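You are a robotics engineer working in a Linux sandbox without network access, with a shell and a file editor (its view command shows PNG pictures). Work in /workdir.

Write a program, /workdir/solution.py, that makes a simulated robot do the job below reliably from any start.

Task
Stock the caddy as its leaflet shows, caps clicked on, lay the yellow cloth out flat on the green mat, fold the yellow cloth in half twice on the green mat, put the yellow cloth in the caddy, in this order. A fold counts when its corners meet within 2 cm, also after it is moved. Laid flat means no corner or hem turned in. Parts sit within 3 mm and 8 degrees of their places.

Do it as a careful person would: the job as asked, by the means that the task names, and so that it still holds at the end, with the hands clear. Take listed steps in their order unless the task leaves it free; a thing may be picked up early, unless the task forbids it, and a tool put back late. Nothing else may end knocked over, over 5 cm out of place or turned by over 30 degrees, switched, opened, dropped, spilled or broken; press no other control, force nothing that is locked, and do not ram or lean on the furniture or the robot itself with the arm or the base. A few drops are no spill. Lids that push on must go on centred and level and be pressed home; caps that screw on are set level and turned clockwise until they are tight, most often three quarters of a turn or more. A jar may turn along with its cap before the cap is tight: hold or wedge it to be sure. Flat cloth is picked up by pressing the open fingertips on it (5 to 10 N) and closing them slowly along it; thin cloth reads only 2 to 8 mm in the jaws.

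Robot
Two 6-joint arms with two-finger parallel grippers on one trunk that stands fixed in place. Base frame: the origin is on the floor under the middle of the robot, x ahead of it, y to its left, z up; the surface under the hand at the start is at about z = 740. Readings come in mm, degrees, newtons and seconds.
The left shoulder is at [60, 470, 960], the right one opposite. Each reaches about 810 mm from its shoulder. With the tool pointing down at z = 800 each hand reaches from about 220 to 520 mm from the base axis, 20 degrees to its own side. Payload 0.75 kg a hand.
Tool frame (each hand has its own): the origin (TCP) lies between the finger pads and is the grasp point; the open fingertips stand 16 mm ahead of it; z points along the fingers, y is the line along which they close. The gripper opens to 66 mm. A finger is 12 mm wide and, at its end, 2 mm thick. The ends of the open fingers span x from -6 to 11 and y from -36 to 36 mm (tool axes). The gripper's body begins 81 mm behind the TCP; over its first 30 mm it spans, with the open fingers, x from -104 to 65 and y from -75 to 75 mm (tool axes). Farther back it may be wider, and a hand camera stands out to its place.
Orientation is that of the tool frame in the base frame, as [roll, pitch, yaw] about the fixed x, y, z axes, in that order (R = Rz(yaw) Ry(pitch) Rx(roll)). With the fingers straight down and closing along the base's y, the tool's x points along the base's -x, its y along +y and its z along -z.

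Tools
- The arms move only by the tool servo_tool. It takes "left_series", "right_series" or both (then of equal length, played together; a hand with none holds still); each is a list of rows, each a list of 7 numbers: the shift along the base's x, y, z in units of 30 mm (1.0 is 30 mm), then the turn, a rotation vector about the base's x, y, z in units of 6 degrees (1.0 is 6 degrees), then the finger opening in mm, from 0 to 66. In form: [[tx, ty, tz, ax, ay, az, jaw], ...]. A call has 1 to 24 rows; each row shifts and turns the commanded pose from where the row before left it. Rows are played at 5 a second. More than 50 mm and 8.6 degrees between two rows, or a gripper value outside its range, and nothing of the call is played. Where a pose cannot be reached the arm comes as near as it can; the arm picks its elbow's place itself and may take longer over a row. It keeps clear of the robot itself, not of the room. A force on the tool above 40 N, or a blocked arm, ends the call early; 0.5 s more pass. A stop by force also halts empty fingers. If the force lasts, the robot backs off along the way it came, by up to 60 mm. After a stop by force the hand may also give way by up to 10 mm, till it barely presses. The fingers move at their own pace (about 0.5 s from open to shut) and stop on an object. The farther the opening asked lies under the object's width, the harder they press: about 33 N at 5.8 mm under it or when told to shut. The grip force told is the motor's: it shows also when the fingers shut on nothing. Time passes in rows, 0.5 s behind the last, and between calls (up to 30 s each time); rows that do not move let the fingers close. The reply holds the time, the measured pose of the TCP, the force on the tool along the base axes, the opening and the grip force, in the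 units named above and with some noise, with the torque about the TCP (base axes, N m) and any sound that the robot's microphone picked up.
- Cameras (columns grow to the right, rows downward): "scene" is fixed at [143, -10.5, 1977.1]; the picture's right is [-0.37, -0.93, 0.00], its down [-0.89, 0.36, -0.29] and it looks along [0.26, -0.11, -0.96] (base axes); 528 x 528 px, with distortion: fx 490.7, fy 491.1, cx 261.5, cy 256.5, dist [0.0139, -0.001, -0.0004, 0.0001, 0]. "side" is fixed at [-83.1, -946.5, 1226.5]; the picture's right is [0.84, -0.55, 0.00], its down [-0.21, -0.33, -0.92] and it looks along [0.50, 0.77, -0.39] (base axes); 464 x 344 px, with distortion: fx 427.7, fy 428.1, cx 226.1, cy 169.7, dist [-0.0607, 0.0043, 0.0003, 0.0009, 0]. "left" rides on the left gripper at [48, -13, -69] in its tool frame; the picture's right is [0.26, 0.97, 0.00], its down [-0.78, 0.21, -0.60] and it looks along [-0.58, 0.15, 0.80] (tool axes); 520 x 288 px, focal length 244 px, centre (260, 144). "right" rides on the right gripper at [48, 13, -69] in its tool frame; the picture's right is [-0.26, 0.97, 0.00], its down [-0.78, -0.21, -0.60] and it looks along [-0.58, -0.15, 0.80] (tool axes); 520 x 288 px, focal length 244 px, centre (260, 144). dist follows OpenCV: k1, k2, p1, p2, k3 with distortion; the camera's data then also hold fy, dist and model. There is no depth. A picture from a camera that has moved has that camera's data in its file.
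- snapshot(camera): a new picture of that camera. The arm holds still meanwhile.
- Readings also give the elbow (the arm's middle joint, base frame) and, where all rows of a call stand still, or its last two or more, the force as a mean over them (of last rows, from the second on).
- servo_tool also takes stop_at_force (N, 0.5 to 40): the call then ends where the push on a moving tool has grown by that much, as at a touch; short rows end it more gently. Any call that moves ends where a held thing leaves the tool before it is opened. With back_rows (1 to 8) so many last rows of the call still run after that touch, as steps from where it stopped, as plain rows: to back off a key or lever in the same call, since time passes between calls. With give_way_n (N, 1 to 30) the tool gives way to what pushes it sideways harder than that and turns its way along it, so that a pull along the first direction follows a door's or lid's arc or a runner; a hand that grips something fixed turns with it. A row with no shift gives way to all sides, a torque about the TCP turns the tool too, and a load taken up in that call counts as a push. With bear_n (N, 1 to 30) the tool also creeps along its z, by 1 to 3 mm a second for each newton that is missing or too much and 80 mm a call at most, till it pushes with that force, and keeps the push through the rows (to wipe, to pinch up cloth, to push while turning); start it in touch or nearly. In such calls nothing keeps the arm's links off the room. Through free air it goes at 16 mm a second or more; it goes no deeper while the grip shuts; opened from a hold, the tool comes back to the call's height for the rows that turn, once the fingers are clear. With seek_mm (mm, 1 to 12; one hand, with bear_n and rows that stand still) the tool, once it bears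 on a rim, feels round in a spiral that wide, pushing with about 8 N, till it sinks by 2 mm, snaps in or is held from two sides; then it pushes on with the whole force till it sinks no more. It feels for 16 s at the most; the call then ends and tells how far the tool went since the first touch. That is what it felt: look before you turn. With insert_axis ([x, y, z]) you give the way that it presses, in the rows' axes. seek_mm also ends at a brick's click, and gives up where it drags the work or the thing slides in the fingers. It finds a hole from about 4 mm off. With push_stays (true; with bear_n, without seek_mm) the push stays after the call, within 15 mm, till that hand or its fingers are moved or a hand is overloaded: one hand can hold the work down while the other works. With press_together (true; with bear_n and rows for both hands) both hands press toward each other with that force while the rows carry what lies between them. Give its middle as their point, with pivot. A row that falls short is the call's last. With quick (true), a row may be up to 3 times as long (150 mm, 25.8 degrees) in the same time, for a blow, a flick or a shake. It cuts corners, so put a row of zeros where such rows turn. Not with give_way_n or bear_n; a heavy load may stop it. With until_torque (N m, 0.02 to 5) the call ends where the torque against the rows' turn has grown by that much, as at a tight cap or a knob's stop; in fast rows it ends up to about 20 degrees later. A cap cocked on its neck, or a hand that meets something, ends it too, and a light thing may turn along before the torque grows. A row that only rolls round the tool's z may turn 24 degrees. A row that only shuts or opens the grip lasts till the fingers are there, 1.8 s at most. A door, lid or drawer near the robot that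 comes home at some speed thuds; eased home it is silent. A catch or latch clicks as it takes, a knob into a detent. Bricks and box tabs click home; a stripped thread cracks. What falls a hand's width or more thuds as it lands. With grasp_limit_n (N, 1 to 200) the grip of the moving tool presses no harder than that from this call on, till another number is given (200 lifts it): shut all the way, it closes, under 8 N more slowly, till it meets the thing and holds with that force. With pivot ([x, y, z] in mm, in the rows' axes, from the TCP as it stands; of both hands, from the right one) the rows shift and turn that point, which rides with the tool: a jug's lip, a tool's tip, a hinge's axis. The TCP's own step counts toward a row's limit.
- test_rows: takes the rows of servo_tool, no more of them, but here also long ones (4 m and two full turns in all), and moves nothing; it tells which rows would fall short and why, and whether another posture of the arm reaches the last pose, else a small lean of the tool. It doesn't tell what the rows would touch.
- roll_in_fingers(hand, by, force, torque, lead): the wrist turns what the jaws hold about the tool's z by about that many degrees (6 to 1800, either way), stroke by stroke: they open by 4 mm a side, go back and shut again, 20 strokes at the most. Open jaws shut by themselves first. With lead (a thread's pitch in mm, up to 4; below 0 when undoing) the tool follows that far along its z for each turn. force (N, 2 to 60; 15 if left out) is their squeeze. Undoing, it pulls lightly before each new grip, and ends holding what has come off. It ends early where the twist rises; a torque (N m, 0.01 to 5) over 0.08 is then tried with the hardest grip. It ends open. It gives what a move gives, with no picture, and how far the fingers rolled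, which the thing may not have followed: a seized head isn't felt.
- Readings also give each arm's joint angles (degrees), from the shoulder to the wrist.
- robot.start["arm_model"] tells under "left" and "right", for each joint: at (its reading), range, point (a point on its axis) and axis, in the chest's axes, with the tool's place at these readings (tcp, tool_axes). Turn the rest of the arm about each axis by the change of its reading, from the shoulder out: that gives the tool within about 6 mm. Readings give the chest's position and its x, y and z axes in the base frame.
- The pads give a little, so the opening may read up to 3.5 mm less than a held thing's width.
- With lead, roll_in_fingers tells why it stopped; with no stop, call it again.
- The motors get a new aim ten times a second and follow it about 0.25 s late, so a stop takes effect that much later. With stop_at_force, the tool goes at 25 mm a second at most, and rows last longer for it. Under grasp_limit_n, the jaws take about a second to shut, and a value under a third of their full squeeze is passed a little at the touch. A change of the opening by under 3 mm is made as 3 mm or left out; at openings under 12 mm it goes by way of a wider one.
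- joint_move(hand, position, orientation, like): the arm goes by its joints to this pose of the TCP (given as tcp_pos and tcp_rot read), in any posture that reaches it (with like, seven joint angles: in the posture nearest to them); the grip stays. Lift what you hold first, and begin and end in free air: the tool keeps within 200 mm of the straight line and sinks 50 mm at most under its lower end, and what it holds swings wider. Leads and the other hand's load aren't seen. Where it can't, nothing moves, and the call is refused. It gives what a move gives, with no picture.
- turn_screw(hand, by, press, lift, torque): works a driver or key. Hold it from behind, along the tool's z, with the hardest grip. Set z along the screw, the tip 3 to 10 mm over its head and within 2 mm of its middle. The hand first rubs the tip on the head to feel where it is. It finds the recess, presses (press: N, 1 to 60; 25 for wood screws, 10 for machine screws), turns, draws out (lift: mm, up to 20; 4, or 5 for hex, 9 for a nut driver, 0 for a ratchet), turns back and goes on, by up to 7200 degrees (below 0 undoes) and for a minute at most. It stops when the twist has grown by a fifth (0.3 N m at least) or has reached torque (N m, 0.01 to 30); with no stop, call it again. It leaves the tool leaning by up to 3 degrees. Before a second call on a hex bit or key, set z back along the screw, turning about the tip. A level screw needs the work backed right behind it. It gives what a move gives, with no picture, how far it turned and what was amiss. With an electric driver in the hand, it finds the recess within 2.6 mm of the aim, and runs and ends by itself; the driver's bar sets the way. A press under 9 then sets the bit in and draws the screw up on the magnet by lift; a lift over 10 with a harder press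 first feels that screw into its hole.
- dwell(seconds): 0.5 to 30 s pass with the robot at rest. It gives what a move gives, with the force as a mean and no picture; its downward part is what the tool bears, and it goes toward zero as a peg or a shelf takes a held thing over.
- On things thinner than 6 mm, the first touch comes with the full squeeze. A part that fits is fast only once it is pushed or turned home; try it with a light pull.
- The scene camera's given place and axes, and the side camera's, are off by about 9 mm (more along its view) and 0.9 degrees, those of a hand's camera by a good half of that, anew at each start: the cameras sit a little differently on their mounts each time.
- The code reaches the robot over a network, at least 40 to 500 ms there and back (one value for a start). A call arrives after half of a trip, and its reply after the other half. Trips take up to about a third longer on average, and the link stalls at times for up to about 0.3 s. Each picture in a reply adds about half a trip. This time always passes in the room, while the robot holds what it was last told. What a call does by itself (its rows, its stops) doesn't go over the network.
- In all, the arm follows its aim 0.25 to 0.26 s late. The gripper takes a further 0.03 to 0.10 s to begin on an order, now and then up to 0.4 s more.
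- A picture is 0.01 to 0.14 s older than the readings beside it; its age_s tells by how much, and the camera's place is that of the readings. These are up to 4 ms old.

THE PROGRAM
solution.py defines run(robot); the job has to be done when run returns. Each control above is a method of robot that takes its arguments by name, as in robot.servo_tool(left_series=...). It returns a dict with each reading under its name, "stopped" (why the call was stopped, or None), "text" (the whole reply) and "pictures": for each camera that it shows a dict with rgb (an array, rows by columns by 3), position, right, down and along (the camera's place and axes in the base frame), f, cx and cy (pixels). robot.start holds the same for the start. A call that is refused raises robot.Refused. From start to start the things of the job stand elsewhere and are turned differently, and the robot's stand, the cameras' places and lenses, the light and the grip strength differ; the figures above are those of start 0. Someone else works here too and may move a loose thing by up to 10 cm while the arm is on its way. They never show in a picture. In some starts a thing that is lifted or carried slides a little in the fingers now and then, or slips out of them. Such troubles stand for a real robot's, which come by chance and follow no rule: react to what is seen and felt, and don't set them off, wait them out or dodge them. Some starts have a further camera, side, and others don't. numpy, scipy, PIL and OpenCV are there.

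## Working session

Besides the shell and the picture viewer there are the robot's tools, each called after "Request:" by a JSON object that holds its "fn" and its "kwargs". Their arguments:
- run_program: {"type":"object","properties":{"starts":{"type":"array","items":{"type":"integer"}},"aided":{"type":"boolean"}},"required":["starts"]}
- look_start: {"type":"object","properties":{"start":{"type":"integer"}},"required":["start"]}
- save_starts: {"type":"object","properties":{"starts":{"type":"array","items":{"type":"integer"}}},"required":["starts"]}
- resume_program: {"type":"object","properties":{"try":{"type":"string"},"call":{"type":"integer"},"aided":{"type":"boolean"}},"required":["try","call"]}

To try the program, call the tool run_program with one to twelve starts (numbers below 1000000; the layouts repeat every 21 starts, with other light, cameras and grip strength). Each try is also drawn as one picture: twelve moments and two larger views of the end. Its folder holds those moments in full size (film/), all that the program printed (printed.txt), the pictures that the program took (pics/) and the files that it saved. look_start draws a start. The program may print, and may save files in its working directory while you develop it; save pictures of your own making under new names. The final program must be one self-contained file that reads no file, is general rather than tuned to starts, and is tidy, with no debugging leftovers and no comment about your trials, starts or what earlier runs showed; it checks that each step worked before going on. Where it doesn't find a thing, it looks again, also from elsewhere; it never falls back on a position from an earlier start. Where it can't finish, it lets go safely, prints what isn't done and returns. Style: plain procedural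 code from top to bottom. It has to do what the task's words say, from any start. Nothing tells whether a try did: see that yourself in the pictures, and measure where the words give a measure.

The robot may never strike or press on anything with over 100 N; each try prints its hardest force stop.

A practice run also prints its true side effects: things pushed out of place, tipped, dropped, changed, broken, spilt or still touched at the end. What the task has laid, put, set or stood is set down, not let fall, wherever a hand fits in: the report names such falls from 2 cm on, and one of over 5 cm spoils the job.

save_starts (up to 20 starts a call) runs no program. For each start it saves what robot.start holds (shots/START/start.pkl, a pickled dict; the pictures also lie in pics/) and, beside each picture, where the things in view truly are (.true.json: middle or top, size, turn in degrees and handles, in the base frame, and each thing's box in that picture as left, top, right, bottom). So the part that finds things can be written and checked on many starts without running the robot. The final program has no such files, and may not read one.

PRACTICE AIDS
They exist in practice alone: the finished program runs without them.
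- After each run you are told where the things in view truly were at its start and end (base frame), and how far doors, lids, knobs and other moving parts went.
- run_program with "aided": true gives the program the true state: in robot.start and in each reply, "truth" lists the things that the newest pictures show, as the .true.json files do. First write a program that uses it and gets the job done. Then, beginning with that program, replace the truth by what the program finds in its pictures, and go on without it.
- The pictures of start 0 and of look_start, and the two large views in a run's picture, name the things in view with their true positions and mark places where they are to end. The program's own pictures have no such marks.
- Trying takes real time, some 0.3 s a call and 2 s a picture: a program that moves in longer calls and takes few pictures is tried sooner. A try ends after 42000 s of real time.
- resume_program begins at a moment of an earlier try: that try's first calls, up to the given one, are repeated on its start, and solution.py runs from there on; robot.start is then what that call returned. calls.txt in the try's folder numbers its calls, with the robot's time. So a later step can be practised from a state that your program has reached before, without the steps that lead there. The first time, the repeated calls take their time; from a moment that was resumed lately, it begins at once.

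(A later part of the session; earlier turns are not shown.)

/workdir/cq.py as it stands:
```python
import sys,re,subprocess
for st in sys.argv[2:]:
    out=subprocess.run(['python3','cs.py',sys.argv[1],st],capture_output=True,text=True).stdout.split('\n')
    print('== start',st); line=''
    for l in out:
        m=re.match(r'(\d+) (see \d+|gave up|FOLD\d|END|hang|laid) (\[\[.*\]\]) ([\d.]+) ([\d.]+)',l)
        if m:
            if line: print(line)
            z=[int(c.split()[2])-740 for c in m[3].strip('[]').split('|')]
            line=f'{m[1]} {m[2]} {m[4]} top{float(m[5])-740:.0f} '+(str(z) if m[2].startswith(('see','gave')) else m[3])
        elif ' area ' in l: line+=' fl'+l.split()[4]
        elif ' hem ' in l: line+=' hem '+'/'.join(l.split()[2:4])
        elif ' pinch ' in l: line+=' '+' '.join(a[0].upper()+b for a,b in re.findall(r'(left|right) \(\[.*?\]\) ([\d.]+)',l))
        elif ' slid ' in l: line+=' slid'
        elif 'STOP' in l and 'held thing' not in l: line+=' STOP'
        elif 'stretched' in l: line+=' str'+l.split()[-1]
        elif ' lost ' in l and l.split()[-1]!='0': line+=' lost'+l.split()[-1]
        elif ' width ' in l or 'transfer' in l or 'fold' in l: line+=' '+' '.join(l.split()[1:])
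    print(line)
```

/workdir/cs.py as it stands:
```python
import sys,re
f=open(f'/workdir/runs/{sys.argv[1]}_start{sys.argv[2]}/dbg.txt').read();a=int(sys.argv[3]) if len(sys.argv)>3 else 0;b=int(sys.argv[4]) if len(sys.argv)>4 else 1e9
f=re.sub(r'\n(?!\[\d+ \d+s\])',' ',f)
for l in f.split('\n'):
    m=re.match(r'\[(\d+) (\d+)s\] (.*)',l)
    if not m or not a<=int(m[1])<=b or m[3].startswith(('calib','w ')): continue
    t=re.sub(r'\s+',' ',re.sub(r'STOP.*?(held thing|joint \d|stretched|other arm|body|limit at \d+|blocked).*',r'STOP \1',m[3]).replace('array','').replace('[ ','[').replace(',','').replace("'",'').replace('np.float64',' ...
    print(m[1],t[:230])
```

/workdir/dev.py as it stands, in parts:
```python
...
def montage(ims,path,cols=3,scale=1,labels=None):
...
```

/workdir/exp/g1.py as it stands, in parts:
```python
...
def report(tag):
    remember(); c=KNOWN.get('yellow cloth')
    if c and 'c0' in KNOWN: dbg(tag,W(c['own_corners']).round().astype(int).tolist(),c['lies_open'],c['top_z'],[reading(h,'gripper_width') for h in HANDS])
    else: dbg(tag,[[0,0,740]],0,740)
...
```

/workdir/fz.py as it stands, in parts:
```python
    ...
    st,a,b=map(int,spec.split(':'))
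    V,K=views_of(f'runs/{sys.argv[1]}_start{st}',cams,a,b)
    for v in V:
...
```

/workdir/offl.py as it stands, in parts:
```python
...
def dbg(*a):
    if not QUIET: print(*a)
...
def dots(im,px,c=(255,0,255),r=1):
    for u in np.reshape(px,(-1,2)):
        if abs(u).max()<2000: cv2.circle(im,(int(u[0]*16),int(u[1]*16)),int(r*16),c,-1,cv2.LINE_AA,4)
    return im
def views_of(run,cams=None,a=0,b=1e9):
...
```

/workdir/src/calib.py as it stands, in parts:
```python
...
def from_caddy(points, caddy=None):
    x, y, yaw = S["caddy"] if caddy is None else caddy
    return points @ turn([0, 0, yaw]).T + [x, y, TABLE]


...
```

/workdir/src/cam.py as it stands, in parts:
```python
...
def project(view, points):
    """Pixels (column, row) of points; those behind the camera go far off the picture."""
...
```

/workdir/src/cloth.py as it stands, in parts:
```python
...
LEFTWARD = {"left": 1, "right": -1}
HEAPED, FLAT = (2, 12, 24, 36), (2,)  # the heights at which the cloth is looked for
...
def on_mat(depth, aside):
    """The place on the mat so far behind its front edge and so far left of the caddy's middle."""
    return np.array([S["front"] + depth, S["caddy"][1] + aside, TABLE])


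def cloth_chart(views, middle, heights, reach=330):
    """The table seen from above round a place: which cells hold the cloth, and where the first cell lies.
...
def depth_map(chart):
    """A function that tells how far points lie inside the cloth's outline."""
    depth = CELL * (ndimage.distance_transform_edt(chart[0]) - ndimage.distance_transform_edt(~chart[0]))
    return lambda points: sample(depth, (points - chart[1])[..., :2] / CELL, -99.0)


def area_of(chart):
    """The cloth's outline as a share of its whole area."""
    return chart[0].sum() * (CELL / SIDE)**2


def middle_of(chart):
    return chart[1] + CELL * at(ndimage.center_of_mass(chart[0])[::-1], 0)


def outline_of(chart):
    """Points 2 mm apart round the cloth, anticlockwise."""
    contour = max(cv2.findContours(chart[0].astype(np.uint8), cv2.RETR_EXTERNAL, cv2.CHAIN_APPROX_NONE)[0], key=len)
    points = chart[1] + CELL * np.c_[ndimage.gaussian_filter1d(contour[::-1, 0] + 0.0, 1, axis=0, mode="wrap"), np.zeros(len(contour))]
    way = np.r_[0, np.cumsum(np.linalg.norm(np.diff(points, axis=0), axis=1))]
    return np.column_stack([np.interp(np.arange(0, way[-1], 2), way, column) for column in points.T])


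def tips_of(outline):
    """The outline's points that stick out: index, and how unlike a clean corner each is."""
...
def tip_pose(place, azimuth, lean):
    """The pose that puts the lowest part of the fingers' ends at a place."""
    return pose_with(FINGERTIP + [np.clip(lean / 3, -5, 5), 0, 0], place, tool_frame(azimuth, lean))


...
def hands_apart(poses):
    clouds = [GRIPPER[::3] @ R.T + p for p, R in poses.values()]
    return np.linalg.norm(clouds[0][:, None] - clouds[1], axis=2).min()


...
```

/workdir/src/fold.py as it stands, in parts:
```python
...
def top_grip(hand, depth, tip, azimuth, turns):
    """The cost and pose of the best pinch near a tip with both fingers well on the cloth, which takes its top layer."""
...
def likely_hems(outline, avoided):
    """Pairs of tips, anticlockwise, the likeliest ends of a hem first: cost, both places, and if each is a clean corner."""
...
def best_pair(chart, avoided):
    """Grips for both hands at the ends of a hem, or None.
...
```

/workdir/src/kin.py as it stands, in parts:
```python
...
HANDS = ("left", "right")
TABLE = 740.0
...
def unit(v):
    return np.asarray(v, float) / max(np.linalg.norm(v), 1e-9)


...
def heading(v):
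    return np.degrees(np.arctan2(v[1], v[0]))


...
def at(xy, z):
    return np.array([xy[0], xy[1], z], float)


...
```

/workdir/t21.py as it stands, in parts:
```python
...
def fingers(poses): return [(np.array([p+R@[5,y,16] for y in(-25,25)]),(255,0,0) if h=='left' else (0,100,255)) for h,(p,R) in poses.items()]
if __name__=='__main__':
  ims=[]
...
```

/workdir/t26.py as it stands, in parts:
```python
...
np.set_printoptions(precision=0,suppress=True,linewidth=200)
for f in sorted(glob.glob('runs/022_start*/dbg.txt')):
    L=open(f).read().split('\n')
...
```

Request:
{"fn": "run_program", "kwargs": {"starts": [23,24,25,29,30,31,32,33,34,38,39,41], "aided": true}}

```text
start 23: the program ran to its end; ended at 953 s after 543 calls; force stops 0; side effects: none; picture: runs/032_start23/film.png
truly, at the start (base frame, mm): blue spray bottle middle [427.0, 68.0, 793.0], turned 163.0 degrees; swab tube middle [472.0, -370.0, 781.0], turned -32.0 degrees; yellow dusting brush middle [280.0, -174.0, 785.0], turned -78.0 degrees; red air puffer middle [368.0, -4.0, 796.0], turned 71.0 degrees; orange spray cap middle [292.0, -382.0, 752.0], turned -180.0 degrees; green swab lid middle [316.0, -304.0, 748.0], turned 39.0 degrees; yellow cloth middle [538.0, 10.0, 758.0], its own corners [[502.0, 43.0, 741.0], [480.0, -34.0, 747.0], [645.0, -58.0, 741.0], [556.0, 65.0, 741.0]], 24% lying open; green mat top [574.0, 65.0, 740.0], turned -90.0 degrees; caddy top [471.0, -210.0, 744.0], turned -90.0 degrees; white cleaning caddy middle [500.0, -210.0, 754.0], turned -90.0 degrees
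truly, at the end (base frame, mm): blue spray bottle middle [603.0, -139.0, 797.0], turned 153.0 degrees; swab tube middle [603.0, -187.0, 785.0], turned 50.0 degrees; yellow dusting brush middle [602.0, -230.0, 789.0], turned -90.0 degrees; red air puffer middle [602.0, -277.0, 800.0], turned 61.0 degrees; orange spray cap middle [603.0, -139.0, 842.0], turned -138.0 degrees; green swab lid middle [603.0, -187.0, 824.0], turned 140.0 degrees; yellow cloth middle [349.0, 89.0, 747.0], its own corners [[421.0, 88.0, 744.0], [286.0, 206.0, 753.0], [283.0, -8.0, 759.0], [446.0, -71.0, 745.0]], 54% lying open; green mat top [574.0, 65.0, 740.0], turned -90.0 degrees; caddy top [471.0, -210.0, 744.0], turned -90.0 degrees; white cleaning caddy middle [500.0, -210.0, 754.0], turned -90.0 degrees; brass thumb nut middle [357.0, -520.0, 750.0], turned -90.0 degrees; burnt processor middle [262.0, -533.0, 755.0], turned -90.0 degrees; white data lead middle [392.0, 772.0, 743.0]; pink chip rest middle [262.0, -533.0, 746.0], turned -90.0 degrees; blue network lead middle [467.0, 773.0, 743.0]
[33 49s] asym 0
[226 345s] stocked ['bottle', 'tube', 'brush', 'puffer', 'lid', 'cap']
[540 947s] the cloth could not be laid out flat

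start 24: the program ran to its end; ended at 950 s after 554 calls; force stops 0; side effects: none; picture: runs/032_start24/film.png
truly, at the start (base frame, mm): blue spray bottle middle [374.0, -201.0, 793.0], turned 73.0 degrees; swab tube middle [353.0, -400.0, 781.0], turned -75.0 degrees; yellow dusting brush middle [367.0, -288.0, 785.0], turned -96.0 degrees; red air puffer middle [504.0, -71.0, 796.0], turned 70.0 degrees; orange spray cap middle [372.0, 80.0, 752.0], turned 139.0 degrees; green swab lid middle [482.0, -410.0, 748.0], turned -130.0 degrees; yellow cloth middle [565.0, 8.0, 758.0], its own corners [[520.0, 42.0, 741.0], [475.0, -22.0, 754.0], [668.0, -53.0, 741.0], [560.0, 66.0, 755.0]], 27% lying open; green mat top [624.0, 15.0, 740.0], turned -90.0 degrees; caddy top [521.0, -260.0, 744.0], turned -90.0 degrees; white cleaning caddy middle [550.0, -260.0, 754.0], turned -90.0 degrees
truly, at the end (base frame, mm): blue spray bottle middle [651.0, -190.0, 797.0], turned 123.0 degrees; swab tube middle [652.0, -237.0, 785.0], turned 0.0 degrees; yellow dusting brush middle [651.0, -281.0, 789.0], turned -90.0 degrees; red air puffer middle [651.0, -328.0, 800.0], turned 74.0 degrees; orange spray cap middle [651.0, -190.0, 842.0], turned 88.0 degrees; green swab lid middle [652.0, -237.0, 824.0], turned 117.0 degrees; yellow cloth middle [521.0, 145.0, 748.0], its own corners [[579.0, 216.0, 752.0], [467.0, 159.0, 783.0], [544.0, -36.0, 753.0], [485.0, 45.0, 754.0]], 39% lying open; green mat top [624.0, 15.0, 740.0], turned -90.0 degrees; caddy top [521.0, -260.0, 744.0], turned -90.0 degrees; white cleaning caddy middle [550.0, -260.0, 754.0], turned -90.0 degrees; burnt processor middle [312.0, -583.0, 755.0], turned -90.0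 degrees; pink chip rest middle [312.0, -583.0, 746.0], turned -90.0 degrees; brass thumb nut middle [407.0, -570.0, 750.0], turned -90.0 degrees; white data lead middle [442.0, 722.0, 743.0]; blue network lead middle [517.0, 723.0, 743.0]; brass thumb nut middle [407.0, -626.0, 750.0], turned -90.0 degrees
[33 46s] asym 22
[254 371s] stocked ['bottle', 'tube', 'brush', 'puffer', 'lid', 'cap']
[551 946s] the cloth could not be laid out flat

start 25: the program ran to its end; ended at 1318 s after 829 calls; force stops 0; side effects: none; picture: runs/032_start25/film.png
truly, at the start (base frame, mm): blue spray bottle middle [310.0, -375.0, 793.0], turned -63.0 degrees; swab tube middle [398.0, -416.0, 781.0], turned -2.0 degrees; yellow dusting brush middle [303.0, -288.0, 785.0], turned -65.0 degrees; red air puffer middle [411.0, -2.0, 796.0], turned -20.0 degrees; orange spray cap middle [307.0, -137.0, 752.0], turned -124.0 degrees; green swab lid middle [477.0, -122.0, 748.0], turned -169.0 degrees; yellow cloth middle [511.0, -10.0, 758.0], its own corners [[455.0, 13.0, 743.0], [451.0, -64.0, 746.0], [619.0, -68.0, 741.0], [525.0, 52.0, 741.0]], 24% lying open; green mat top [574.0, 16.0, 740.0], turned -90.0 degrees; caddy top [471.0, -260.0, 744.0], turned -90.0 degrees; white cleaning caddy middle [500.0, -260.0, 754.0], turned -90.0 degrees; brass thumb nut middle [357.0, -570.0, 750.0], turned -90.0 degrees
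truly, at the end (base frame, mm): blue spray bottle middle [601.0, -190.0, 797.0], turned 5.0 degrees; swab tube middle [602.0, -237.0, 785.0], turned 78.0 degrees; yellow dusting brush middle [601.0, -280.0, 789.0], turned -90.0 degrees; red air puffer middle [601.0, -328.0, 800.0], turned -30.0 degrees; orange spray cap middle [601.0, -190.0, 842.0], turned 153.0 degrees; green swab lid middle [602.0, -237.0, 824.0], turned 179.0 degrees; yellow cloth middle [295.0, 24.0, 753.0], its own corners [[274.0, -156.0, 744.0], [339.0, -2.0, 754.0], [355.0, 198.0, 741.0], [311.0, -71.0, 755.0]], 30% lying open; green mat top [574.0, 16.0, 740.0], turned -90.0 degrees; caddy top [471.0, -260.0, 744.0], turned -90.0 degrees; white cleaning caddy middle [500.0, -260.0, 754.0], turned -90.0 degrees; white data lead middle [392.0, 722.0, 743.0]; blue network lead middle [467.0, 723.0, 743.0]; brass thumb nut middle [357.0, -570.0, 750.0], turned -90.0 degrees; burnt processor middle [262.0, -583.0, 755.0], turned -90.0 degrees; pink chip rest middle [262.0, -583.0, 746.0], turned -90.0 degrees
[33 40s] asym 0
[251 319s] stocked ['bottle', 'tube', 'brush', 'puffer', 'lid', 'cap']
[826 1313s] the cloth could not be laid out flat

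start 29: the program ran to its end; ended at 891 s after 521 calls; force stops 0; side effects: none; picture: runs/032_start29/film.png
truly, at the start (base frame, mm): blue spray bottle middle [303.0, -392.0, 793.0], turned -68.0 degrees; swab tube middle [377.0, -478.0, 781.0], turned 148.0 degrees; yellow dusting brush middle [289.0, -313.0, 785.0], turned -108.0 degrees; red air puffer middle [421.0, -72.0, 796.0], turned 39.0 degrees; orange spray cap middle [476.0, -424.0, 752.0], turned -19.0 degrees; green swab lid middle [325.0, -156.0, 748.0], turned -5.0 degrees; yellow cloth middle [438.0, 36.0, 756.0], its own corners [[408.0, 75.0, 741.0], [354.0, 34.0, 748.0], [512.0, -74.0, 741.0], [478.0, 84.0, 746.0]], 26% lying open; green mat top [574.0, 15.0, 740.0], turned -90.0 degrees; caddy top [471.0, -260.0, 744.0], turned -90.0 degrees; white cleaning caddy middle [500.0, -260.0, 754.0], turned -90.0 degrees; brass thumb nut middle [357.0, -570.0, 750.0], turned -90.0 degrees
truly, at the end (base frame, mm): blue spray bottle middle [602.0, -190.0, 797.0], turned 4.0 degrees; swab tube middle [602.0, -238.0, 785.0], turned -105.0 degrees; yellow dusting brush middle [602.0, -280.0, 789.0], turned -91.0 degrees; red air puffer middle [603.0, -328.0, 800.0], turned 36.0 degrees; orange spray cap middle [602.0, -190.0, 842.0], turned -46.0 degrees; green swab lid middle [602.0, -238.0, 824.0], turned 80.0 degrees; yellow cloth middle [375.0, 16.0, 749.0], its own corners [[453.0, -135.0, 741.0], [465.0, 88.0, 748.0], [296.0, 167.0, 743.0], [259.0, -71.0, 764.0]], 67% lying open; green mat top [574.0, 15.0, 740.0], turned -90.0 degrees; caddy top [471.0, -260.0, 744.0], turned -90.0 degrees; white cleaning caddy middle [500.0, -260.0, 754.0], turned -90.0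 degrees; white data lead middle [392.0, 722.0, 743.0]; blue network lead middle [467.0, 723.0, 743.0]; brass thumb nut middle [357.0, -570.0, 750.0], turned -90.0 degrees; burnt processor middle [262.0, -583.0, 755.0], turned -90.0 degrees; pink chip rest middle [262.0, -583.0, 746.0], turned -90.0 degrees
[34 46s] asym 0
[260 365s] stocked ['bottle', 'tube', 'brush', 'puffer', 'lid', 'cap']
[518 885s] the cloth could not be laid out flat

start 30: the program ran to its end; ended at 699 s after 462 calls; force stops 0; side effects: none; picture: runs/032_start30/film.png
truly, at the start (base frame, mm): blue spray bottle middle [396.0, 22.0, 793.0], turned 56.0 degrees; swab tube middle [385.0, -441.0, 781.0], turned -100.0 degrees; yellow dusting brush middle [298.0, -294.0, 785.0], turned -74.0 degrees; red air puffer middle [264.0, 6.0, 796.0], turned 122.0 degrees; orange spray cap middle [295.0, -78.0, 752.0], turned 175.0 degrees; green swab lid middle [300.0, -350.0, 748.0], turned 98.0 degrees; yellow cloth middle [485.0, -70.0, 756.0], its own corners [[438.0, -37.0, 741.0], [412.0, -108.0, 745.0], [594.0, -115.0, 741.0], [481.0, 3.0, 743.0]], 28% lying open; green mat top [574.0, 15.0, 740.0], turned -90.0 degrees; caddy top [471.0, -260.0, 744.0], turned -90.0 degrees; white cleaning caddy middle [500.0, -260.0, 754.0], turned -90.0 degrees
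truly, at the end (base frame, mm): blue spray bottle middle [601.0, -190.0, 797.0], turned 30.0 degrees; swab tube middle [602.0, -237.0, 785.0], turned 0.0 degrees; yellow dusting brush middle [601.0, -280.0, 789.0], turned -86.0 degrees; red air puffer middle [601.0, -327.0, 800.0], turned 100.0 degrees; orange spray cap middle [601.0, -190.0, 842.0], turned -166.0 degrees; green swab lid middle [602.0, -237.0, 824.0], turned -136.0 degrees; yellow cloth middle [439.0, 106.0, 752.0], its own corners [[473.0, 29.0, 762.0], [503.0, 262.0, 749.0], [453.0, 122.0, 741.0], [365.0, -65.0, 741.0]], 41% lying open; green mat top [574.0, 15.0, 740.0], turned -90.0 degrees; caddy top [470.0, -260.0, 744.0], turned -90.0 degrees; white cleaning caddy middle [499.0, -260.0, 754.0], turned -90.0 degrees; white data lead middle [392.0, 722.0, 743.0]; blue network lead middle [467.0, 723.0, 743.0]; brass thumb nut middle [357.0, -570.0, 750.0], turned -90.0 degrees; burnt processor middle [262.0, -583.0, 755.0], turned -90.0 degrees; pink chip rest middle [262.0, -583.0, 746.0], turned -90.0 degrees
[33 41s] asym 0
[238 311s] stocked ['bottle', 'tube', 'brush', 'puffer', 'lid', 'cap']
[459 695s] the cloth could not be laid out flat

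start 31: the program ran to its end; ended at 1040 s after 558 calls; force stops 0; side effects: none; picture: runs/032_start31/film.png
truly, at the start (base frame, mm): blue spray bottle middle [306.0, -173.0, 793.0], turned -172.0 degrees; swab tube middle [393.0, -449.0, 781.0], turned -26.0 degrees; yellow dusting brush middle [291.0, -296.0, 785.0], turned -95.0 degrees; red air puffer middle [392.0, -38.0, 796.0], turned 162.0 degrees; orange spray cap middle [290.0, 63.0, 752.0], turned 79.0 degrees; green swab lid middle [281.0, -230.0, 748.0], turned 47.0 degrees; yellow cloth middle [424.0, 20.0, 758.0], its own corners [[393.0, 67.0, 741.0], [338.0, 8.0, 763.0], [504.0, -44.0, 741.0], [445.0, 79.0, 744.0]], 26% lying open; green mat top [574.0, 15.0, 740.0], turned -90.0 degrees; caddy top [471.0, -260.0, 744.0], turned -90.0 degrees; white cleaning caddy middle [500.0, -260.0, 754.0], turned -90.0 degrees
truly, at the end (base frame, mm): blue spray bottle middle [602.0, -190.0, 797.0], turned -149.0 degrees; swab tube middle [602.0, -238.0, 785.0], turned 56.0 degrees; yellow dusting brush middle [602.0, -280.0, 789.0], turned -90.0 degrees; red air puffer middle [601.0, -328.0, 800.0], turned 152.0 degrees; orange spray cap middle [602.0, -190.0, 842.0], turned 11.0 degrees; green swab lid middle [602.0, -238.0, 824.0], turned 132.0 degrees; yellow cloth middle [396.0, 36.0, 746.0], its own corners [[523.0, 141.0, 761.0], [532.0, -90.0, 755.0], [282.0, -93.0, 742.0], [298.0, 156.0, 741.0]], 75% lying open; green mat top [574.0, 15.0, 740.0], turned -90.0 degrees; caddy top [471.0, -260.0, 744.0], turned -90.0 degrees; white cleaning caddy middle [500.0, -260.0, 754.0], turned -90.0 degrees; white data lead middle [392.0, 722.0, 743.0]; brass thumb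 nut middle [357.0, -570.0, 750.0], turned -90.0 degrees; burnt processor middle [262.0, -583.0, 755.0], turned -90.0 degrees; pink chip rest middle [262.0, -583.0, 746.0], turned -90.0 degrees
[35 52s] asym 22
[236 373s] stocked ['bottle', 'tube', 'brush', 'puffer', 'lid', 'cap']
[555 1034s] the cloth could not be laid out flat

start 32: the program ran to its end; ended at 1650 s after 1027 calls; force stops 0; side effects: none; picture: runs/032_start32/film.png
truly, at the start (base frame, mm): blue spray bottle middle [450.0, 74.0, 793.0], turned 150.0 degrees; swab tube middle [314.0, -292.0, 781.0], turned -127.0 degrees; yellow dusting brush middle [338.0, -154.0, 785.0], turned -86.0 degrees; red air puffer middle [304.0, -84.0, 796.0], turned 10.0 degrees; orange spray cap middle [395.0, -321.0, 752.0], turned 42.0 degrees; green swab lid middle [393.0, -373.0, 748.0], turned -87.0 degrees; yellow cloth middle [474.0, 16.0, 760.0], its own corners [[421.0, 87.0, 741.0], [416.0, -20.0, 741.0], [573.0, -9.0, 741.0], [467.0, 85.0, 751.0]], 26% lying open; green mat top [574.0, 115.0, 740.0], turned -90.0 degrees; caddy top [471.0, -160.0, 744.0], turned -90.0 degrees; white cleaning caddy middle [500.0, -160.0, 754.0], turned -90.0 degrees; brass thumb nut middle [357.0, -470.0, 750.0], turned -90.0 degrees; caddy leaflet middle [775.0, -113.0, 873.0], turned -90.0 degrees; finned aluminium block middle [447.0, -498.0, 757.0], turned -86.0 degrees; burnt processor middle [262.0, -483.0, 755.0], turned -90.0 degrees; pink chip rest middle [262.0, -483.0, 746.0], turned -90.0 degrees; brass thumb nut middle [357.0, -526.0, 750.0], turned -90.0 degrees
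truly, at the end (base frame, mm): blue spray bottle middle [597.0, -91.0, 797.0], turned 124.0 degrees; swab tube middle [598.0, -138.0, 785.0], turned -45.0 degrees; yellow dusting brush middle [598.0, -181.0, 789.0], turned -90.0 degrees; red air puffer middle [598.0, -228.0, 800.0], turned -3.0 degrees; orange spray cap middle [597.0, -91.0, 842.0], turned 137.0 degrees; green swab lid middle [393.0, -383.0, 748.0], turned 141.0 degrees; yellow cloth middle [408.0, 197.0, 750.0], its own corners [[401.0, 79.0, 746.0], [423.0, 199.0, 741.0], [499.0, 368.0, 746.0], [487.0, 158.0, 741.0]], 45% lying open; green mat top [574.0, 115.0, 740.0], turned -90.0 degrees; caddy top [467.0, -161.0, 744.0], turned -90.0 degrees; white cleaning caddy middle [496.0, -161.0, 754.0], turned -90.0 degrees; brass thumb nut middle [357.0, -470.0, 750.0], turned -90.0 degrees; burnt processor middle [262.0, -483.0, 755.0], turned -90.0 degrees; pink chip rest middle [262.0, -483.0, 746.0], turned -90.0 degrees
[33 47s] asym 0
[725 1041s] the lid could not be put in its place
[761 1096s] stocked ['bottle', 'tube', 'brush', 'puffer', 'cap']
[1024 1645s] the cloth could not be laid out flat

start 33: the program ran to its end; ended at 881 s after 525 calls; force stops 0; side effects: none; picture: runs/032_start33/film.png
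truly, at the start (base frame, mm): blue spray bottle middle [410.0, -90.0, 793.0], turned 69.0 degrees; swab tube middle [346.0, -409.0, 781.0], turned -90.0 degrees; yellow dusting brush middle [307.0, -273.0, 785.0], turned -76.0 degrees; red air puffer middle [365.0, -24.0, 796.0], turned -150.0 degrees; orange spray cap middle [503.0, -436.0, 752.0], turned 130.0 degrees; green swab lid middle [315.0, -329.0, 748.0], turned 45.0 degrees; yellow cloth middle [445.0, 11.0, 755.0], its own corners [[409.0, 76.0, 741.0], [324.0, 26.0, 748.0], [550.0, -56.0, 741.0], [471.0, 78.0, 741.0]], 32% lying open; green mat top [574.0, 15.0, 740.0], turned -90.0 degrees; caddy top [471.0, -260.0, 744.0], turned -90.0 degrees; white cleaning caddy middle [500.0, -260.0, 754.0], turned -90.0 degrees
truly, at the end (base frame, mm): blue spray bottle middle [600.0, -191.0, 797.0], turned 51.0 degrees; swab tube middle [601.0, -238.0, 785.0], turned 2.0 degrees; yellow dusting brush middle [600.0, -280.0, 789.0], turned -89.0 degrees; red air puffer middle [600.0, -328.0, 800.0], turned -164.0 degrees; orange spray cap middle [600.0, -191.0, 842.0], turned -161.0 degrees; green swab lid middle [601.0, -238.0, 824.0], turned 150.0 degrees; yellow cloth middle [408.0, 127.0, 751.0], its own corners [[462.0, 55.0, 746.0], [503.0, 276.0, 747.0], [427.0, 69.0, 759.0], [273.0, 4.0, 743.0]], 51% lying open; green mat top [574.0, 15.0, 740.0], turned -90.0 degrees; caddy top [470.0, -260.0, 744.0], turned -90.0 degrees; white cleaning caddy middle [499.0, -260.0, 754.0], turned -90.0 degrees; blue network lead middle [467.0, 723.0, 743.0]; brass thumb nut middle [357.0, -570.0, 750.0], turned -90.0 degrees; burnt processor middle [262.0, -583.0, 755.0], turned -90.0 degrees; pink chip rest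 middle [262.0, -583.0, 746.0], turned -90.0 degrees
[33 44s] asym 0
[243 345s] stocked ['bottle', 'tube', 'brush', 'puffer', 'lid', 'cap']
[522 877s] the cloth could not be laid out flat

start 34: the program ran to its end; ended at 1273 s after 622 calls; force stops 1, the hardest at 40 N; side effects: none; picture: runs/032_start34/film.png
truly, at the start (base frame, mm): blue spray bottle middle [504.0, 33.0, 793.0], turned 24.0 degrees; swab tube middle [326.0, -223.0, 781.0], turned 152.0 degrees; yellow dusting brush middle [424.0, -403.0, 785.0], turned -61.0 degrees; red air puffer middle [382.0, -82.0, 796.0], turned 68.0 degrees; orange spray cap middle [317.0, -281.0, 752.0], turned 93.0 degrees; green swab lid middle [374.0, -415.0, 748.0], turned -58.0 degrees; yellow cloth middle [426.0, 8.0, 758.0], its own corners [[401.0, 60.0, 741.0], [340.0, 4.0, 748.0], [508.0, -81.0, 741.0], [476.0, 65.0, 763.0]], 27% lying open; green mat top [574.0, 15.0, 740.0], turned -90.0 degrees; caddy top [471.0, -260.0, 744.0], turned -90.0 degrees
truly, at the end (base frame, mm): blue spray bottle middle [602.0, -190.0, 797.0], turned -38.0 degrees; swab tube middle [602.0, -237.0, 785.0], turned -164.0 degrees; yellow dusting brush middle [601.0, -280.0, 789.0], turned 91.0 degrees; red air puffer middle [601.0, -327.0, 800.0], turned 60.0 degrees; orange spray cap middle [602.0, -190.0, 842.0], turned 164.0 degrees; green swab lid middle [602.0, -237.0, 824.0], turned -82.0 degrees; yellow cloth middle [429.0, 110.0, 749.0], its own corners [[409.0, 47.0, 753.0], [483.0, 260.0, 761.0], [430.0, 52.0, 742.0], [411.0, 2.0, 752.0]], 49% lying open; green mat top [574.0, 15.0, 740.0], turned -90.0 degrees; caddy top [470.0, -260.0, 744.0], turned -90.0 degrees;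 white cleaning caddy middle [499.0, -260.0, 754.0], turned -90.0 degrees; white data lead middle [392.0, 722.0, 743.0]; blue network lead middle [467.0, 723.0, 743.0]; brass thumb nut middle [357.0, -570.0, 750.0], turned -90.0 degrees; burnt processor middle [262.0, -583.0, 755.0], turned -90.0 degrees; pink chip rest middle [262.0, -583.0, 746.0], turned -90.0 degrees
[33 56s] asym 0
[294 501s] stocked ['bottle', 'tube', 'brush', 'puffer', 'lid', 'cap']
[619 1267s] the cloth could not be laid out flat

start 38: the program ran to its end; ended at 856 s after 503 calls; force stops 0; side effects: none; picture: runs/032_start38/film.png
truly, at the start (base frame, mm): blue spray bottle middle [445.0, -95.0, 793.0], turned 15.0 degrees; swab tube middle [306.0, -374.0, 781.0], turned 36.0 degrees; yellow dusting brush middle [429.0, -389.0, 785.0], turned -95.0 degrees; red air puffer middle [408.0, 40.0, 796.0], turned 34.0 degrees; orange spray cap middle [317.0, -188.0, 752.0], turned 176.0 degrees; green swab lid middle [311.0, -474.0, 748.0], turned 26.0 degrees; yellow cloth middle [541.0, -8.0, 756.0], its own corners [[520.0, 45.0, 741.0], [460.0, -7.0, 749.0], [606.0, -111.0, 741.0], [586.0, 41.0, 741.0]], 27% lying open; green mat top [574.0, 15.0, 740.0], turned -90.0 degrees; caddy top [471.0, -260.0, 744.0], turned -90.0 degrees; white cleaning caddy middle [500.0, -260.0, 754.0], turned -90.0 degrees; caddy leaflet middle [765.0, -225.0, 873.0], turned -93.0 degrees; brass thumb nut middle [357.0, -570.0, 750.0], turned -90.0 degrees; finned aluminium block middle [447.0, -598.0, 757.0], turned -86.0 degrees
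truly, at the end (base frame, mm): blue spray bottle middle [603.0, -189.0, 797.0], turned 1.0 degrees; swab tube middle [602.0, -238.0, 785.0], turned 120.0 degrees; yellow dusting brush middle [602.0, -280.0, 789.0], turned -89.0 degrees; red air puffer middle [603.0, -328.0, 800.0], turned 23.0 degrees; orange spray cap middle [603.0, -189.0, 842.0], turned -140.0 degrees; green swab lid middle [602.0, -238.0, 824.0], turned -4.0 degrees; yellow cloth middle [395.0, 5.0, 745.0], its own corners [[272.0, -148.0, 752.0], [532.0, -125.0, 741.0], [521.0, 170.0, 741.0], [288.0, 88.0, 741.0]], 79% lying open; green mat top [574.0, 15.0, 740.0], turned -90.0 degrees; caddy top [471.0, -260.0, 744.0], turned -90.0 degrees; white cleaning caddy middle [500.0, -260.0, 754.0], turned -90.0 degrees; white data lead middle [392.0, 722.0, 743.0]; blue network lead middle [467.0, 723.0, 743.0]; brass thumb nut middle [357.0, -570.0, 750.0], turned -90.0 degrees; burnt processor middle [262.0, -583.0, 755.0], turned -90.0 degrees; pink chip rest middle [262.0, -583.0, 746.0], turned -90.0 degrees
[33 43s] asym 0
[232 319s] stocked ['bottle', 'tube', 'brush', 'puffer', 'lid', 'cap']
[500 850s] the cloth could not be laid out flat

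start 39: the program ran to its end; ended at 926 s after 541 calls; force stops 1, the hardest at 42 N; side effects: none; picture: runs/032_start39/film.png
truly, at the start (base frame, mm): blue spray bottle middle [466.0, -27.0, 793.0], turned 22.0 degrees; swab tube middle [385.0, -477.0, 781.0], turned -22.0 degrees; yellow dusting brush middle [287.0, -259.0, 785.0], turned -76.0 degrees; red air puffer middle [412.0, -110.0, 796.0], turned 126.0 degrees; orange spray cap middle [299.0, -171.0, 752.0], turned -25.0 degrees; green swab lid middle [335.0, -219.0, 748.0], turned 173.0 degrees; yellow cloth middle [546.0, -69.0, 759.0], its own corners [[502.0, -43.0, 741.0], [471.0, -114.0, 748.0], [657.0, -108.0, 741.0], [576.0, 3.0, 759.0]], 24% lying open; green mat top [574.0, -35.0, 740.0], turned -90.0 degrees; caddy top [471.0, -310.0, 744.0], turned -90.0 degrees; white cleaning caddy middle [500.0, -310.0, 754.0], turned -90.0 degrees; caddy leaflet middle [781.0, -257.0, 873.0], turned -89.0 degrees
truly, at the end (base frame, mm): blue spray bottle middle [598.0, -240.0, 797.0], turned 4.0 degrees; swab tube middle [599.0, -287.0, 785.0], turned 66.0 degrees; yellow dusting brush middle [598.0, -330.0, 789.0], turned -94.0 degrees; red air puffer middle [598.0, -379.0, 800.0], turned 122.0 degrees; orange spray cap middle [598.0, -240.0, 842.0], turned 14.0 degrees; green swab lid middle [599.0, -287.0, 824.0], turned -107.0 degrees; yellow cloth middle [501.0, 12.0, 745.0], its own corners [[596.0, 117.0, 741.0], [608.0, -128.0, 741.0], [354.0, -133.0, 741.0], [365.0, 154.0, 746.0]], 82% lying open; green mat top [574.0, -35.0, 740.0], turned -90.0 degrees; caddy top [467.0, -308.0, 744.0], turned -91.0 degrees; white data lead middle [392.0, 672.0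, 743.0]; white cleaning caddy middle [496.0, -309.0, 754.0], turned -91.0 degrees; blue network lead middle [467.0, 673.0, 743.0]; burnt processor middle [262.0, -633.0, 755.0], turned -90.0 degrees; brass thumb nut middle [357.0, -620.0, 750.0], turned -90.0 degrees; pink chip rest middle [262.0, -633.0, 746.0], turned -90.0 degrees
[33 47s] asym 0
[280 409s] stocked ['bottle', 'tube', 'brush', 'puffer', 'lid', 'cap']
[538 920s] the cloth could not be laid out flat

start 41: the program ran to its end; ended at 1450 s after 801 calls; force stops 1, the hardest at 40 N; side effects: none; picture: runs/032_start41/film.png
truly, at the start (base frame, mm): blue spray bottle middle [390.0, -33.0, 794.0], turned -29.0 degrees; swab tube middle [320.0, -260.0, 781.0], turned -40.0 degrees; yellow dusting brush middle [296.0, -188.0, 785.0], turned -80.0 degrees; red air puffer middle [284.0, -47.0, 796.0], turned 34.0 degrees; orange spray cap middle [328.0, -353.0, 752.0], turned 89.0 degrees; green swab lid middle [363.0, -403.0, 748.0], turned 140.0 degrees; yellow cloth middle [463.0, -48.0, 759.0], its own corners [[410.0, 5.0, 741.0], [399.0, -91.0, 784.0], [544.0, -131.0, 741.0], [510.0, 5.0, 744.0]], 26% lying open; green mat top [574.0, 15.0, 740.0], turned -90.0 degrees; caddy top [471.0, -260.0, 744.0], turned -90.0 degrees; white cleaning caddy middle [500.0, -260.0, 754.0], turned -90.0 degrees; caddy leaflet middle [765.0, -143.0, 873.0], turned -87.0 degrees
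truly, at the end (base frame, mm): blue spray bottle middle [601.0, -190.0, 797.0], turned -52.0 degrees; swab tube middle [601.0, -238.0, 785.0], turned 11.0 degrees; yellow dusting brush middle [601.0, -280.0, 789.0], turned -87.0 degrees; red air puffer middle [601.0, -328.0, 800.0], turned 17.0 degrees; orange spray cap middle [601.0, -190.0, 842.0], turned 171.0 degrees; green swab lid middle [601.0, -238.0, 824.0], turned 109.0 degrees; yellow cloth middle [427.0, 120.0, 751.0], its own corners [[432.0, 49.0, 750.0], [403.0, 17.0, 741.0], [469.0, 149.0, 777.0], [490.0, 259.0, 749.0]], 39% lying open; green mat top [574.0, 15.0, 740.0], turned -90.0 degrees; caddy top [470.0, -260.0, 744.0], turned -90.0 degrees; white cleaning caddy middle [499.0, -260.0, 754.0], turned -90.0 degrees; white data lead middle [392.0, 722.0, 743.0]; blue network lead middle [467.0, 723.0, 743.0]; brass thumb nut middle [357.0, -570.0, 750.0], turned -90.0 degrees; burnt processor middle [262.0, -583.0, 755.0], turned -90.0 degrees; pink chip rest middle [262.0, -583.0, 746.0], turned -90.0 degrees
[33 47s] asym 0
[227 344s] stocked ['bottle', 'tube', 'brush', 'puffer', 'lid', 'cap']
[798 1445s] the cloth could not be laid out flat
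```

```bash
cd /workdir; python3 cq.py 032 23 29 30 33 38 | sed -e 's/ top[0-9]*//; s/\[[-0-9, ]*\]//; s/see //' | cut -c1-90
```

```text
== start 23
 width 32.0 27.4 width 23.1 16.4 width 12.9 26.8 width 34.3 25.0 width 24.5 27.4 width 20.
231 0 0.24  fl15.9 L5.4
250 1 0.28  fl57.9 hem 49/(np.False_ L2.4 R3.7 str286
277 2 0.56  fl51.6 hem 260/None L2.7
296 3 0.44  fl37.6 hem 48/(np.False_ L2.7 R3.1 str246
319 4 0.51  fl21.6 L3.1
338 5 0.44  fl22.7 hem 260/None L0.0 L2.4
366 6 0.46  fl103.0 hem 36/(np.False_ L1.7 R4.1 slid R0.0
400 7 0.4  fl36.3 hem 73/(np.False_ L2.4 R3.4 str298
423 8 0.48  fl117.7 hem 260/None L2.4
442 9 0.3  fl56.2 hem 48/(np.False_ L0.0 R3.1 L2.4 slid R0.7
485 10 0.29  fl59.0 L8.2
504 11 0.18  fl28.6 hem 260/None L8.5
523 12 0.41  fl45.6 hem 61/(np.False_ L3.4 R2.4 str265
543 END 0.54 [[420 86 744|285 205 753|281 -9 759|444 -73 745]]
== start 29
 STOP width 32.5 22.0 width 22.6 19.2 width 13.0 20.7 width 34.6 24.3 width 24.7 26.2 widt
265 0 0.26  fl15.3 L2.3
284 1 0.35  fl32.9 hem 260/None L2.1
303 2 0.45  fl106.2 hem 260/None L8.3
322 3 0.32  fl47.3 hem 260/None L3.1
341 4 0.43  fl97.9 L10.4
360 5 0.42  fl96.6 hem 92/(np.False_ L9.1 R2.9 str297
383 6 0.39  fl96.8 hem 260/None L2.6
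402 7 0.36  fl110.8 hem 260/None L4.4
421 8 0.42  fl75.3 hem 260/None L2.6
440 9 0.41  fl45.2 hem 59/(np.False_ lost22 L3.1 R2.3 str221
461 10 0.73  fl12.9 hem 260/None L2.9
480 11 0.41  fl37.1 hem 81/(np.False_ lost20 L13.5 R2.6 str230
501 12 0.65  fl28.0 hem 100/(np.False_ L8.3 R7.5 str170
521 END 0.67 [[446 -130 741|456 93 748|286 171 743|251 -68 764]]
== start 30
 STOP width 32.1 22.3 width 22.8 17.8 width 12.9 23.4 width 34.2 24.1 width 24.3 25.9 widt
243 0 0.28  fl26.4 L5.4
262 1 0.46  fl34.2 hem 260/None L2.4
281 2 0.53  fl54.4 hem 118/(np.False_ L7.5 R2.1 str220
302 3 0.91  fl38.1 slid
314 4 0.96  fl34.6 slid
326 5 0.96  fl34.8 slid
338 6 0.97  fl34.4 hem 93/(np.False_ L2.4 R2.4 str262
359 7 0.81  fl21.8 slid
371 8 0.92  fl14.2 slid
383 9 0.91  fl12.9 hem 260/None L2.7
402 10 0.41  fl85.7 hem 260/None L2.7
421 11 0.33  fl147.2 hem 69/(np.False_ L6.3 R7.2 str307
445 12 0.38  fl60.0 hem 260/None L11.4
462 END 0.41 [[474 33 762|505 265 749|455 126 741|365 -61 741]]
== start 33
 width 32.2 21.4 width 22.9 19.4 width 13.1 22.3 width 34.2 23.8 width 24.6 25.4 width 20.
248 0 0.32  fl39.4 L5.6
267 1 0.32  fl61.7 hem 114/(np.False_ L5.8 R2.6 str226
290 2 0.61  fl25.1 hem 131/(np.False_ L5.8 R2.6 str256
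311 3 0.52  fl42.6 hem 260/None L10.2
330 4 0.41  fl59.6 hem 260/None L3.8
349 5 0.35  fl16.6 hem 59/(np.False_ L4.6 R2.4 str276
372 6 0.46  fl118.1 hem 260/None L2.7
391 7 0.52  fl61.0 L3.4
410 8 0.56  fl23.6 hem 53/(np.False_ L7.8 R3.0 slid R0.0
444 9 0.52  fl16.4 hem 260/None L2.6
463 10 0.37  fl35.1 hem 53/(np.False_ L9.0 R2.9 str226
484 11 0.65  fl24.4 hem 127/(np.False_ L5.6 R2.9 str266
508 12 0.55  fl43.8 hem 260/None L10.7
525 END 0.51 [[456 59 746|496 280 747|421 73 759|268 7 743]]
== start 38
 width 32.1 22.6 width 22.7 17.5 width 13.2 21.6 width 34.3 23.2 width 24.6 26.2 width 20.
237 0 0.27  fl15.0 L13.2
256 1 0.43  fl57.9 hem 104/(np.False_ L8.9 R3.2 str212
277 2 0.62  fl14.0 hem 66/(np.False_ L3.5 R2.7 str204
298 3 0.71  fl29.8 hem 260/None L2.7
317 4 0.3  fl32.0 hem 76/(np.False_ L9.2 R13.5 str232
338 5 0.43  fl47.1 hem 153/(np.False_ L2.4 R3.8 str201
359 6 0.44  fl36.3 hem 155/(np.False_ L10.3 R4.9 str183
380 7 0.4  fl30.9 hem 97/(np.False_ L5.1 R4.3 str248
401 8 0.3  fl33.4 L2.7
420 9 0.53  fl60.2 hem 68/(np.False_ L6.5 R3.0 str226
441 10 0.66  fl94.0 hem 260/None L3.5
460 11 0.34  fl54.4 hem 98/(np.False_ lost34 L9.7 R11.9 str294
484 12 0.46  fl124.2 hem 51/(np.False_ L2.4 R2.4 str240
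503 END 0.79 [[271 -149 752|531 -127 741|522 168 741|288 87 741]]
```

```bash
cd /workdir && cat > pol.py <<'E'
# pol.py RUN START[:from:to]... : run the grip choice offline on logged looks -> v/a.jpg
from offl import *
import sys,time,re,ast
def looks(run,a=0,b=1e9):
    """one entry per 'see' line: views of that look"""
    ns=[int(l[1:].split()[0]) for l in open(run+'/dbg.txt') if re.search(r'\] (see|FOLD)',l)];ns=[n for n in ns if a<=n<=b]
    V,K=views_of(run,['left','right','scene'],min(ns)-9,max(ns));out=[]
    for n in ns:
        vs=[v for v in V if n-9<=v['n']<=n];i=max(i for i,v in enumerate(vs) if v['name']=='scene');out.append(vs[i:])
    return out,K
def truth_of(vs,K):
    c=[t for v in vs for t in v['truth'] or [] if t['name']=='yellow cloth']
    return from_caddy(np.array(c[-1]['own_corners'])-at(K['c0'],TABLE),K.get('caddy0')) if c else None
def charts(vs):
    m=middle_of(cloth_chart(vs,on_mat(250,270),(10,),520));ch=cloth_chart(vs,m,FLAT)
    return m,ch if area_of(ch)>0.78 else cloth_chart(vs,m,HEAPED)
def draw(vs,ch,K,poses,half=230,st=1.9):
    v=vs[-2];m=middle_of(ch);s=np.arange(-half,half,st);X,Y=np.meshgrid(m[0]-s,m[1]-s,indexing='ij')
    im=cv2.remap(v['rgb'],project(v,np.dstack([X,Y,np.full_like(X,746)])).astype(np.float32),None,cv2.INTER_CUBIC)
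    g=im.astype(np.float32);L=g[...,0];y=(g[...,0]>g[...,2]*1.5)&(g[...,0]>g[...,1])
    if y.sum()>100:
        lo,hi=np.percentile(L[y],(1,99.5));g[y]=(np.clip((L[y]-lo)/(hi-lo+1e-3),0,1)[:,None]*0.7+0.3)*[255,225,90]
    im=np.ascontiguousarray(g.astype(np.uint8))
    f=lambda p:np.stack([m[1]-p[...,1]+half,m[0]-p[...,0]+half],-1)/st
    o=outline_of(ch);dots(im,f(o[::3]),(255,255,255),.5)
    for i,c in tips_of(o): u=f(o[i]);cv2.putText(im,'%d'%c,(int(u[0]),int(u[1])),0,.33,(0,255,255),1)
    c=truth_of(vs,K)
    if c is not None:
        for i,q in enumerate(c): u=f(q);dots(im,u,(0,0,0),2.5);cv2.putText(im,'ABCD'[i],(int(u[0])-11,int(u[1])-3),0,.4,(0,0,0),1)
    for h,(p,R) in (poses or {}).items(): dots(im,f(np.array([p+R@[5,y,16] for y in(-23,23)])),(255,0,0) if h=='left' else (0,80,255),2.5)
    return im
def used(run,n):
    for l in open(run+'/dbg.txt'):
        if int(l[1:].split()[0])>=n and ' grips ' in l:
            if int(l[1:].split()[0])>n+1: return {}
            return {h:tip_pose(at([float(x),float(y)],TABLE),float(az),0) for h,x,y,az in re.findall(r"'(left|right)', array\(\[ *([-\d.]+), +([-\d.]+) *\]\), (-?\d+)",l)}
if __name__=='__main__':
    ims=[];lab=[];import offl;offl.QUIET=True
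    for spec in sys.argv[2:]:
        st,*ab=map(int,spec.split(':'));run=f'runs/{sys.argv[1]}_start{st}';sets,K=looks(run,*ab)
        for vs in sets:
            m,ch=charts(vs);poses=used(run,vs[-1]['n'])
            if os.environ.get('NEW'): b=best_pair(ch,[]);poses=b and b[0]
            ims.append(draw(vs,ch,K,poses));lab.append(f"{st}/{vs[-1]['n']}")
    montage(ims,'v/a.jpg',cols=int(os.environ.get('COLS',7)),labels=lab)
E
python3 pol.py 032 29 30; cat > t29.py <<'E'
from pol import *
import offl; offl.QUIET=True
sets,K=looks('runs/032_start29',280,470)
for vs in sets:
    m,ch=charts(vs);depth=depth_map(ch);out=[]
    for cost,a,b,clean in likely_hems(outline_of(ch),[])[:3]:
        for order in (1,-1):
            tips=dict(zip(HANDS,(a,b)[::order]));along=unit(tips['right']-tips['left'])
            if along[1]<0.2:
                g={h:top_grip(h,depth,tips[h],heading(s*along),range(-60,61,15)) for h,s in LEFTWARD.items()}
                out.append((round(cost),round(np.linalg.norm(a-b)),round(heading(along)),[round(x[0]) for x in g.values()],round(hands_apart({h:x[1] for h,x in g.items()}))))
    print(vs[-1]['n'],out)
E
python3 t29.py
```

```text
284 [(51, 209, -104, [-3, 5], 42), (72, 306, -120, [-6, 9], 37), (77, 312, -129, [-3, 10], 41)]
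303 [(34, 215, -116, [-3, 2], 26), (36, 186, -58, [-3, -4], 3), (60, 257, -129, [-3, 1], 28)]
322 [(49, 242, -128, [-3, 4], 23), (68, 208, -123, [-3, 2], 12), (73, 244, -136, [-4, 3], 15)]
341 [(60, 241, -79, [-4, 18], 78), (62, 167, -44, [-4, 18], 8), (75, 284, -95, [-4, 8], 115)]
360 [(34, 209, -62, [-4, 7], 21), (55, 179, -125, [-4, 4], 19), (81, 286, -95, [-3, 2], 71)]
383 [(30, 227, -126, [-3, -1], 8), (31, 244, -45, [5, 11], 4), (80, 234, -140, [-4, -8], 7)]
402 [(37, 243, -88, [3, 5], 52), (41, 199, 2, [0, 226], 7), (41, 199, -178, [5, 3], 10), (80, 199, -178, [5, 3], 10), (80, 199, 2, [0, 226], 7)]
421 [(32, 177, -167, [5, 6], 18), (37, 187, -92, [-4, 220], 41), (66, 266, -145, [-1, 3], 63)]
440 [(43, 196, 5, [-2, 228], 2), (43, 196, -175, [18, 1], 4), (44, 234, -89, [-3, 6], 74), (59, 254, -82, [-6, 8], 60)]
461 [(22, 273, -93, [-4, -5], 30), (37, 216, 173, [219, 226], 34), (37, 216, -7, [-3, 257], 6), (44, 236, -2, [6, 226], 56), (44, 236, 178, [250, -4], 12)]Traceback (most recent call last):
  File "/workdir/pol.py", line 40, in <module>
    st,*ab=map(int,spec.split(':'));run=f'runs/{sys.argv[1]}_start{st}';sets,K=looks(run,*ab)
                                                                               ~~~~~^^^^^^^^^
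  File "/workdir/pol.py", line 9, in looks
    vs=[v for v in V if n-9<=v['n']<=n];i=max(i for i,v in enumerate(vs) if v['name']=='scene');out.append(vs[i:])
                                          ~~~^^^^^^^^^^^^^^^^^^^^^^^^^^^^^^^^^^^^^^^^^^^^^^^^^^
ValueError: max() iterable argument is empty
```

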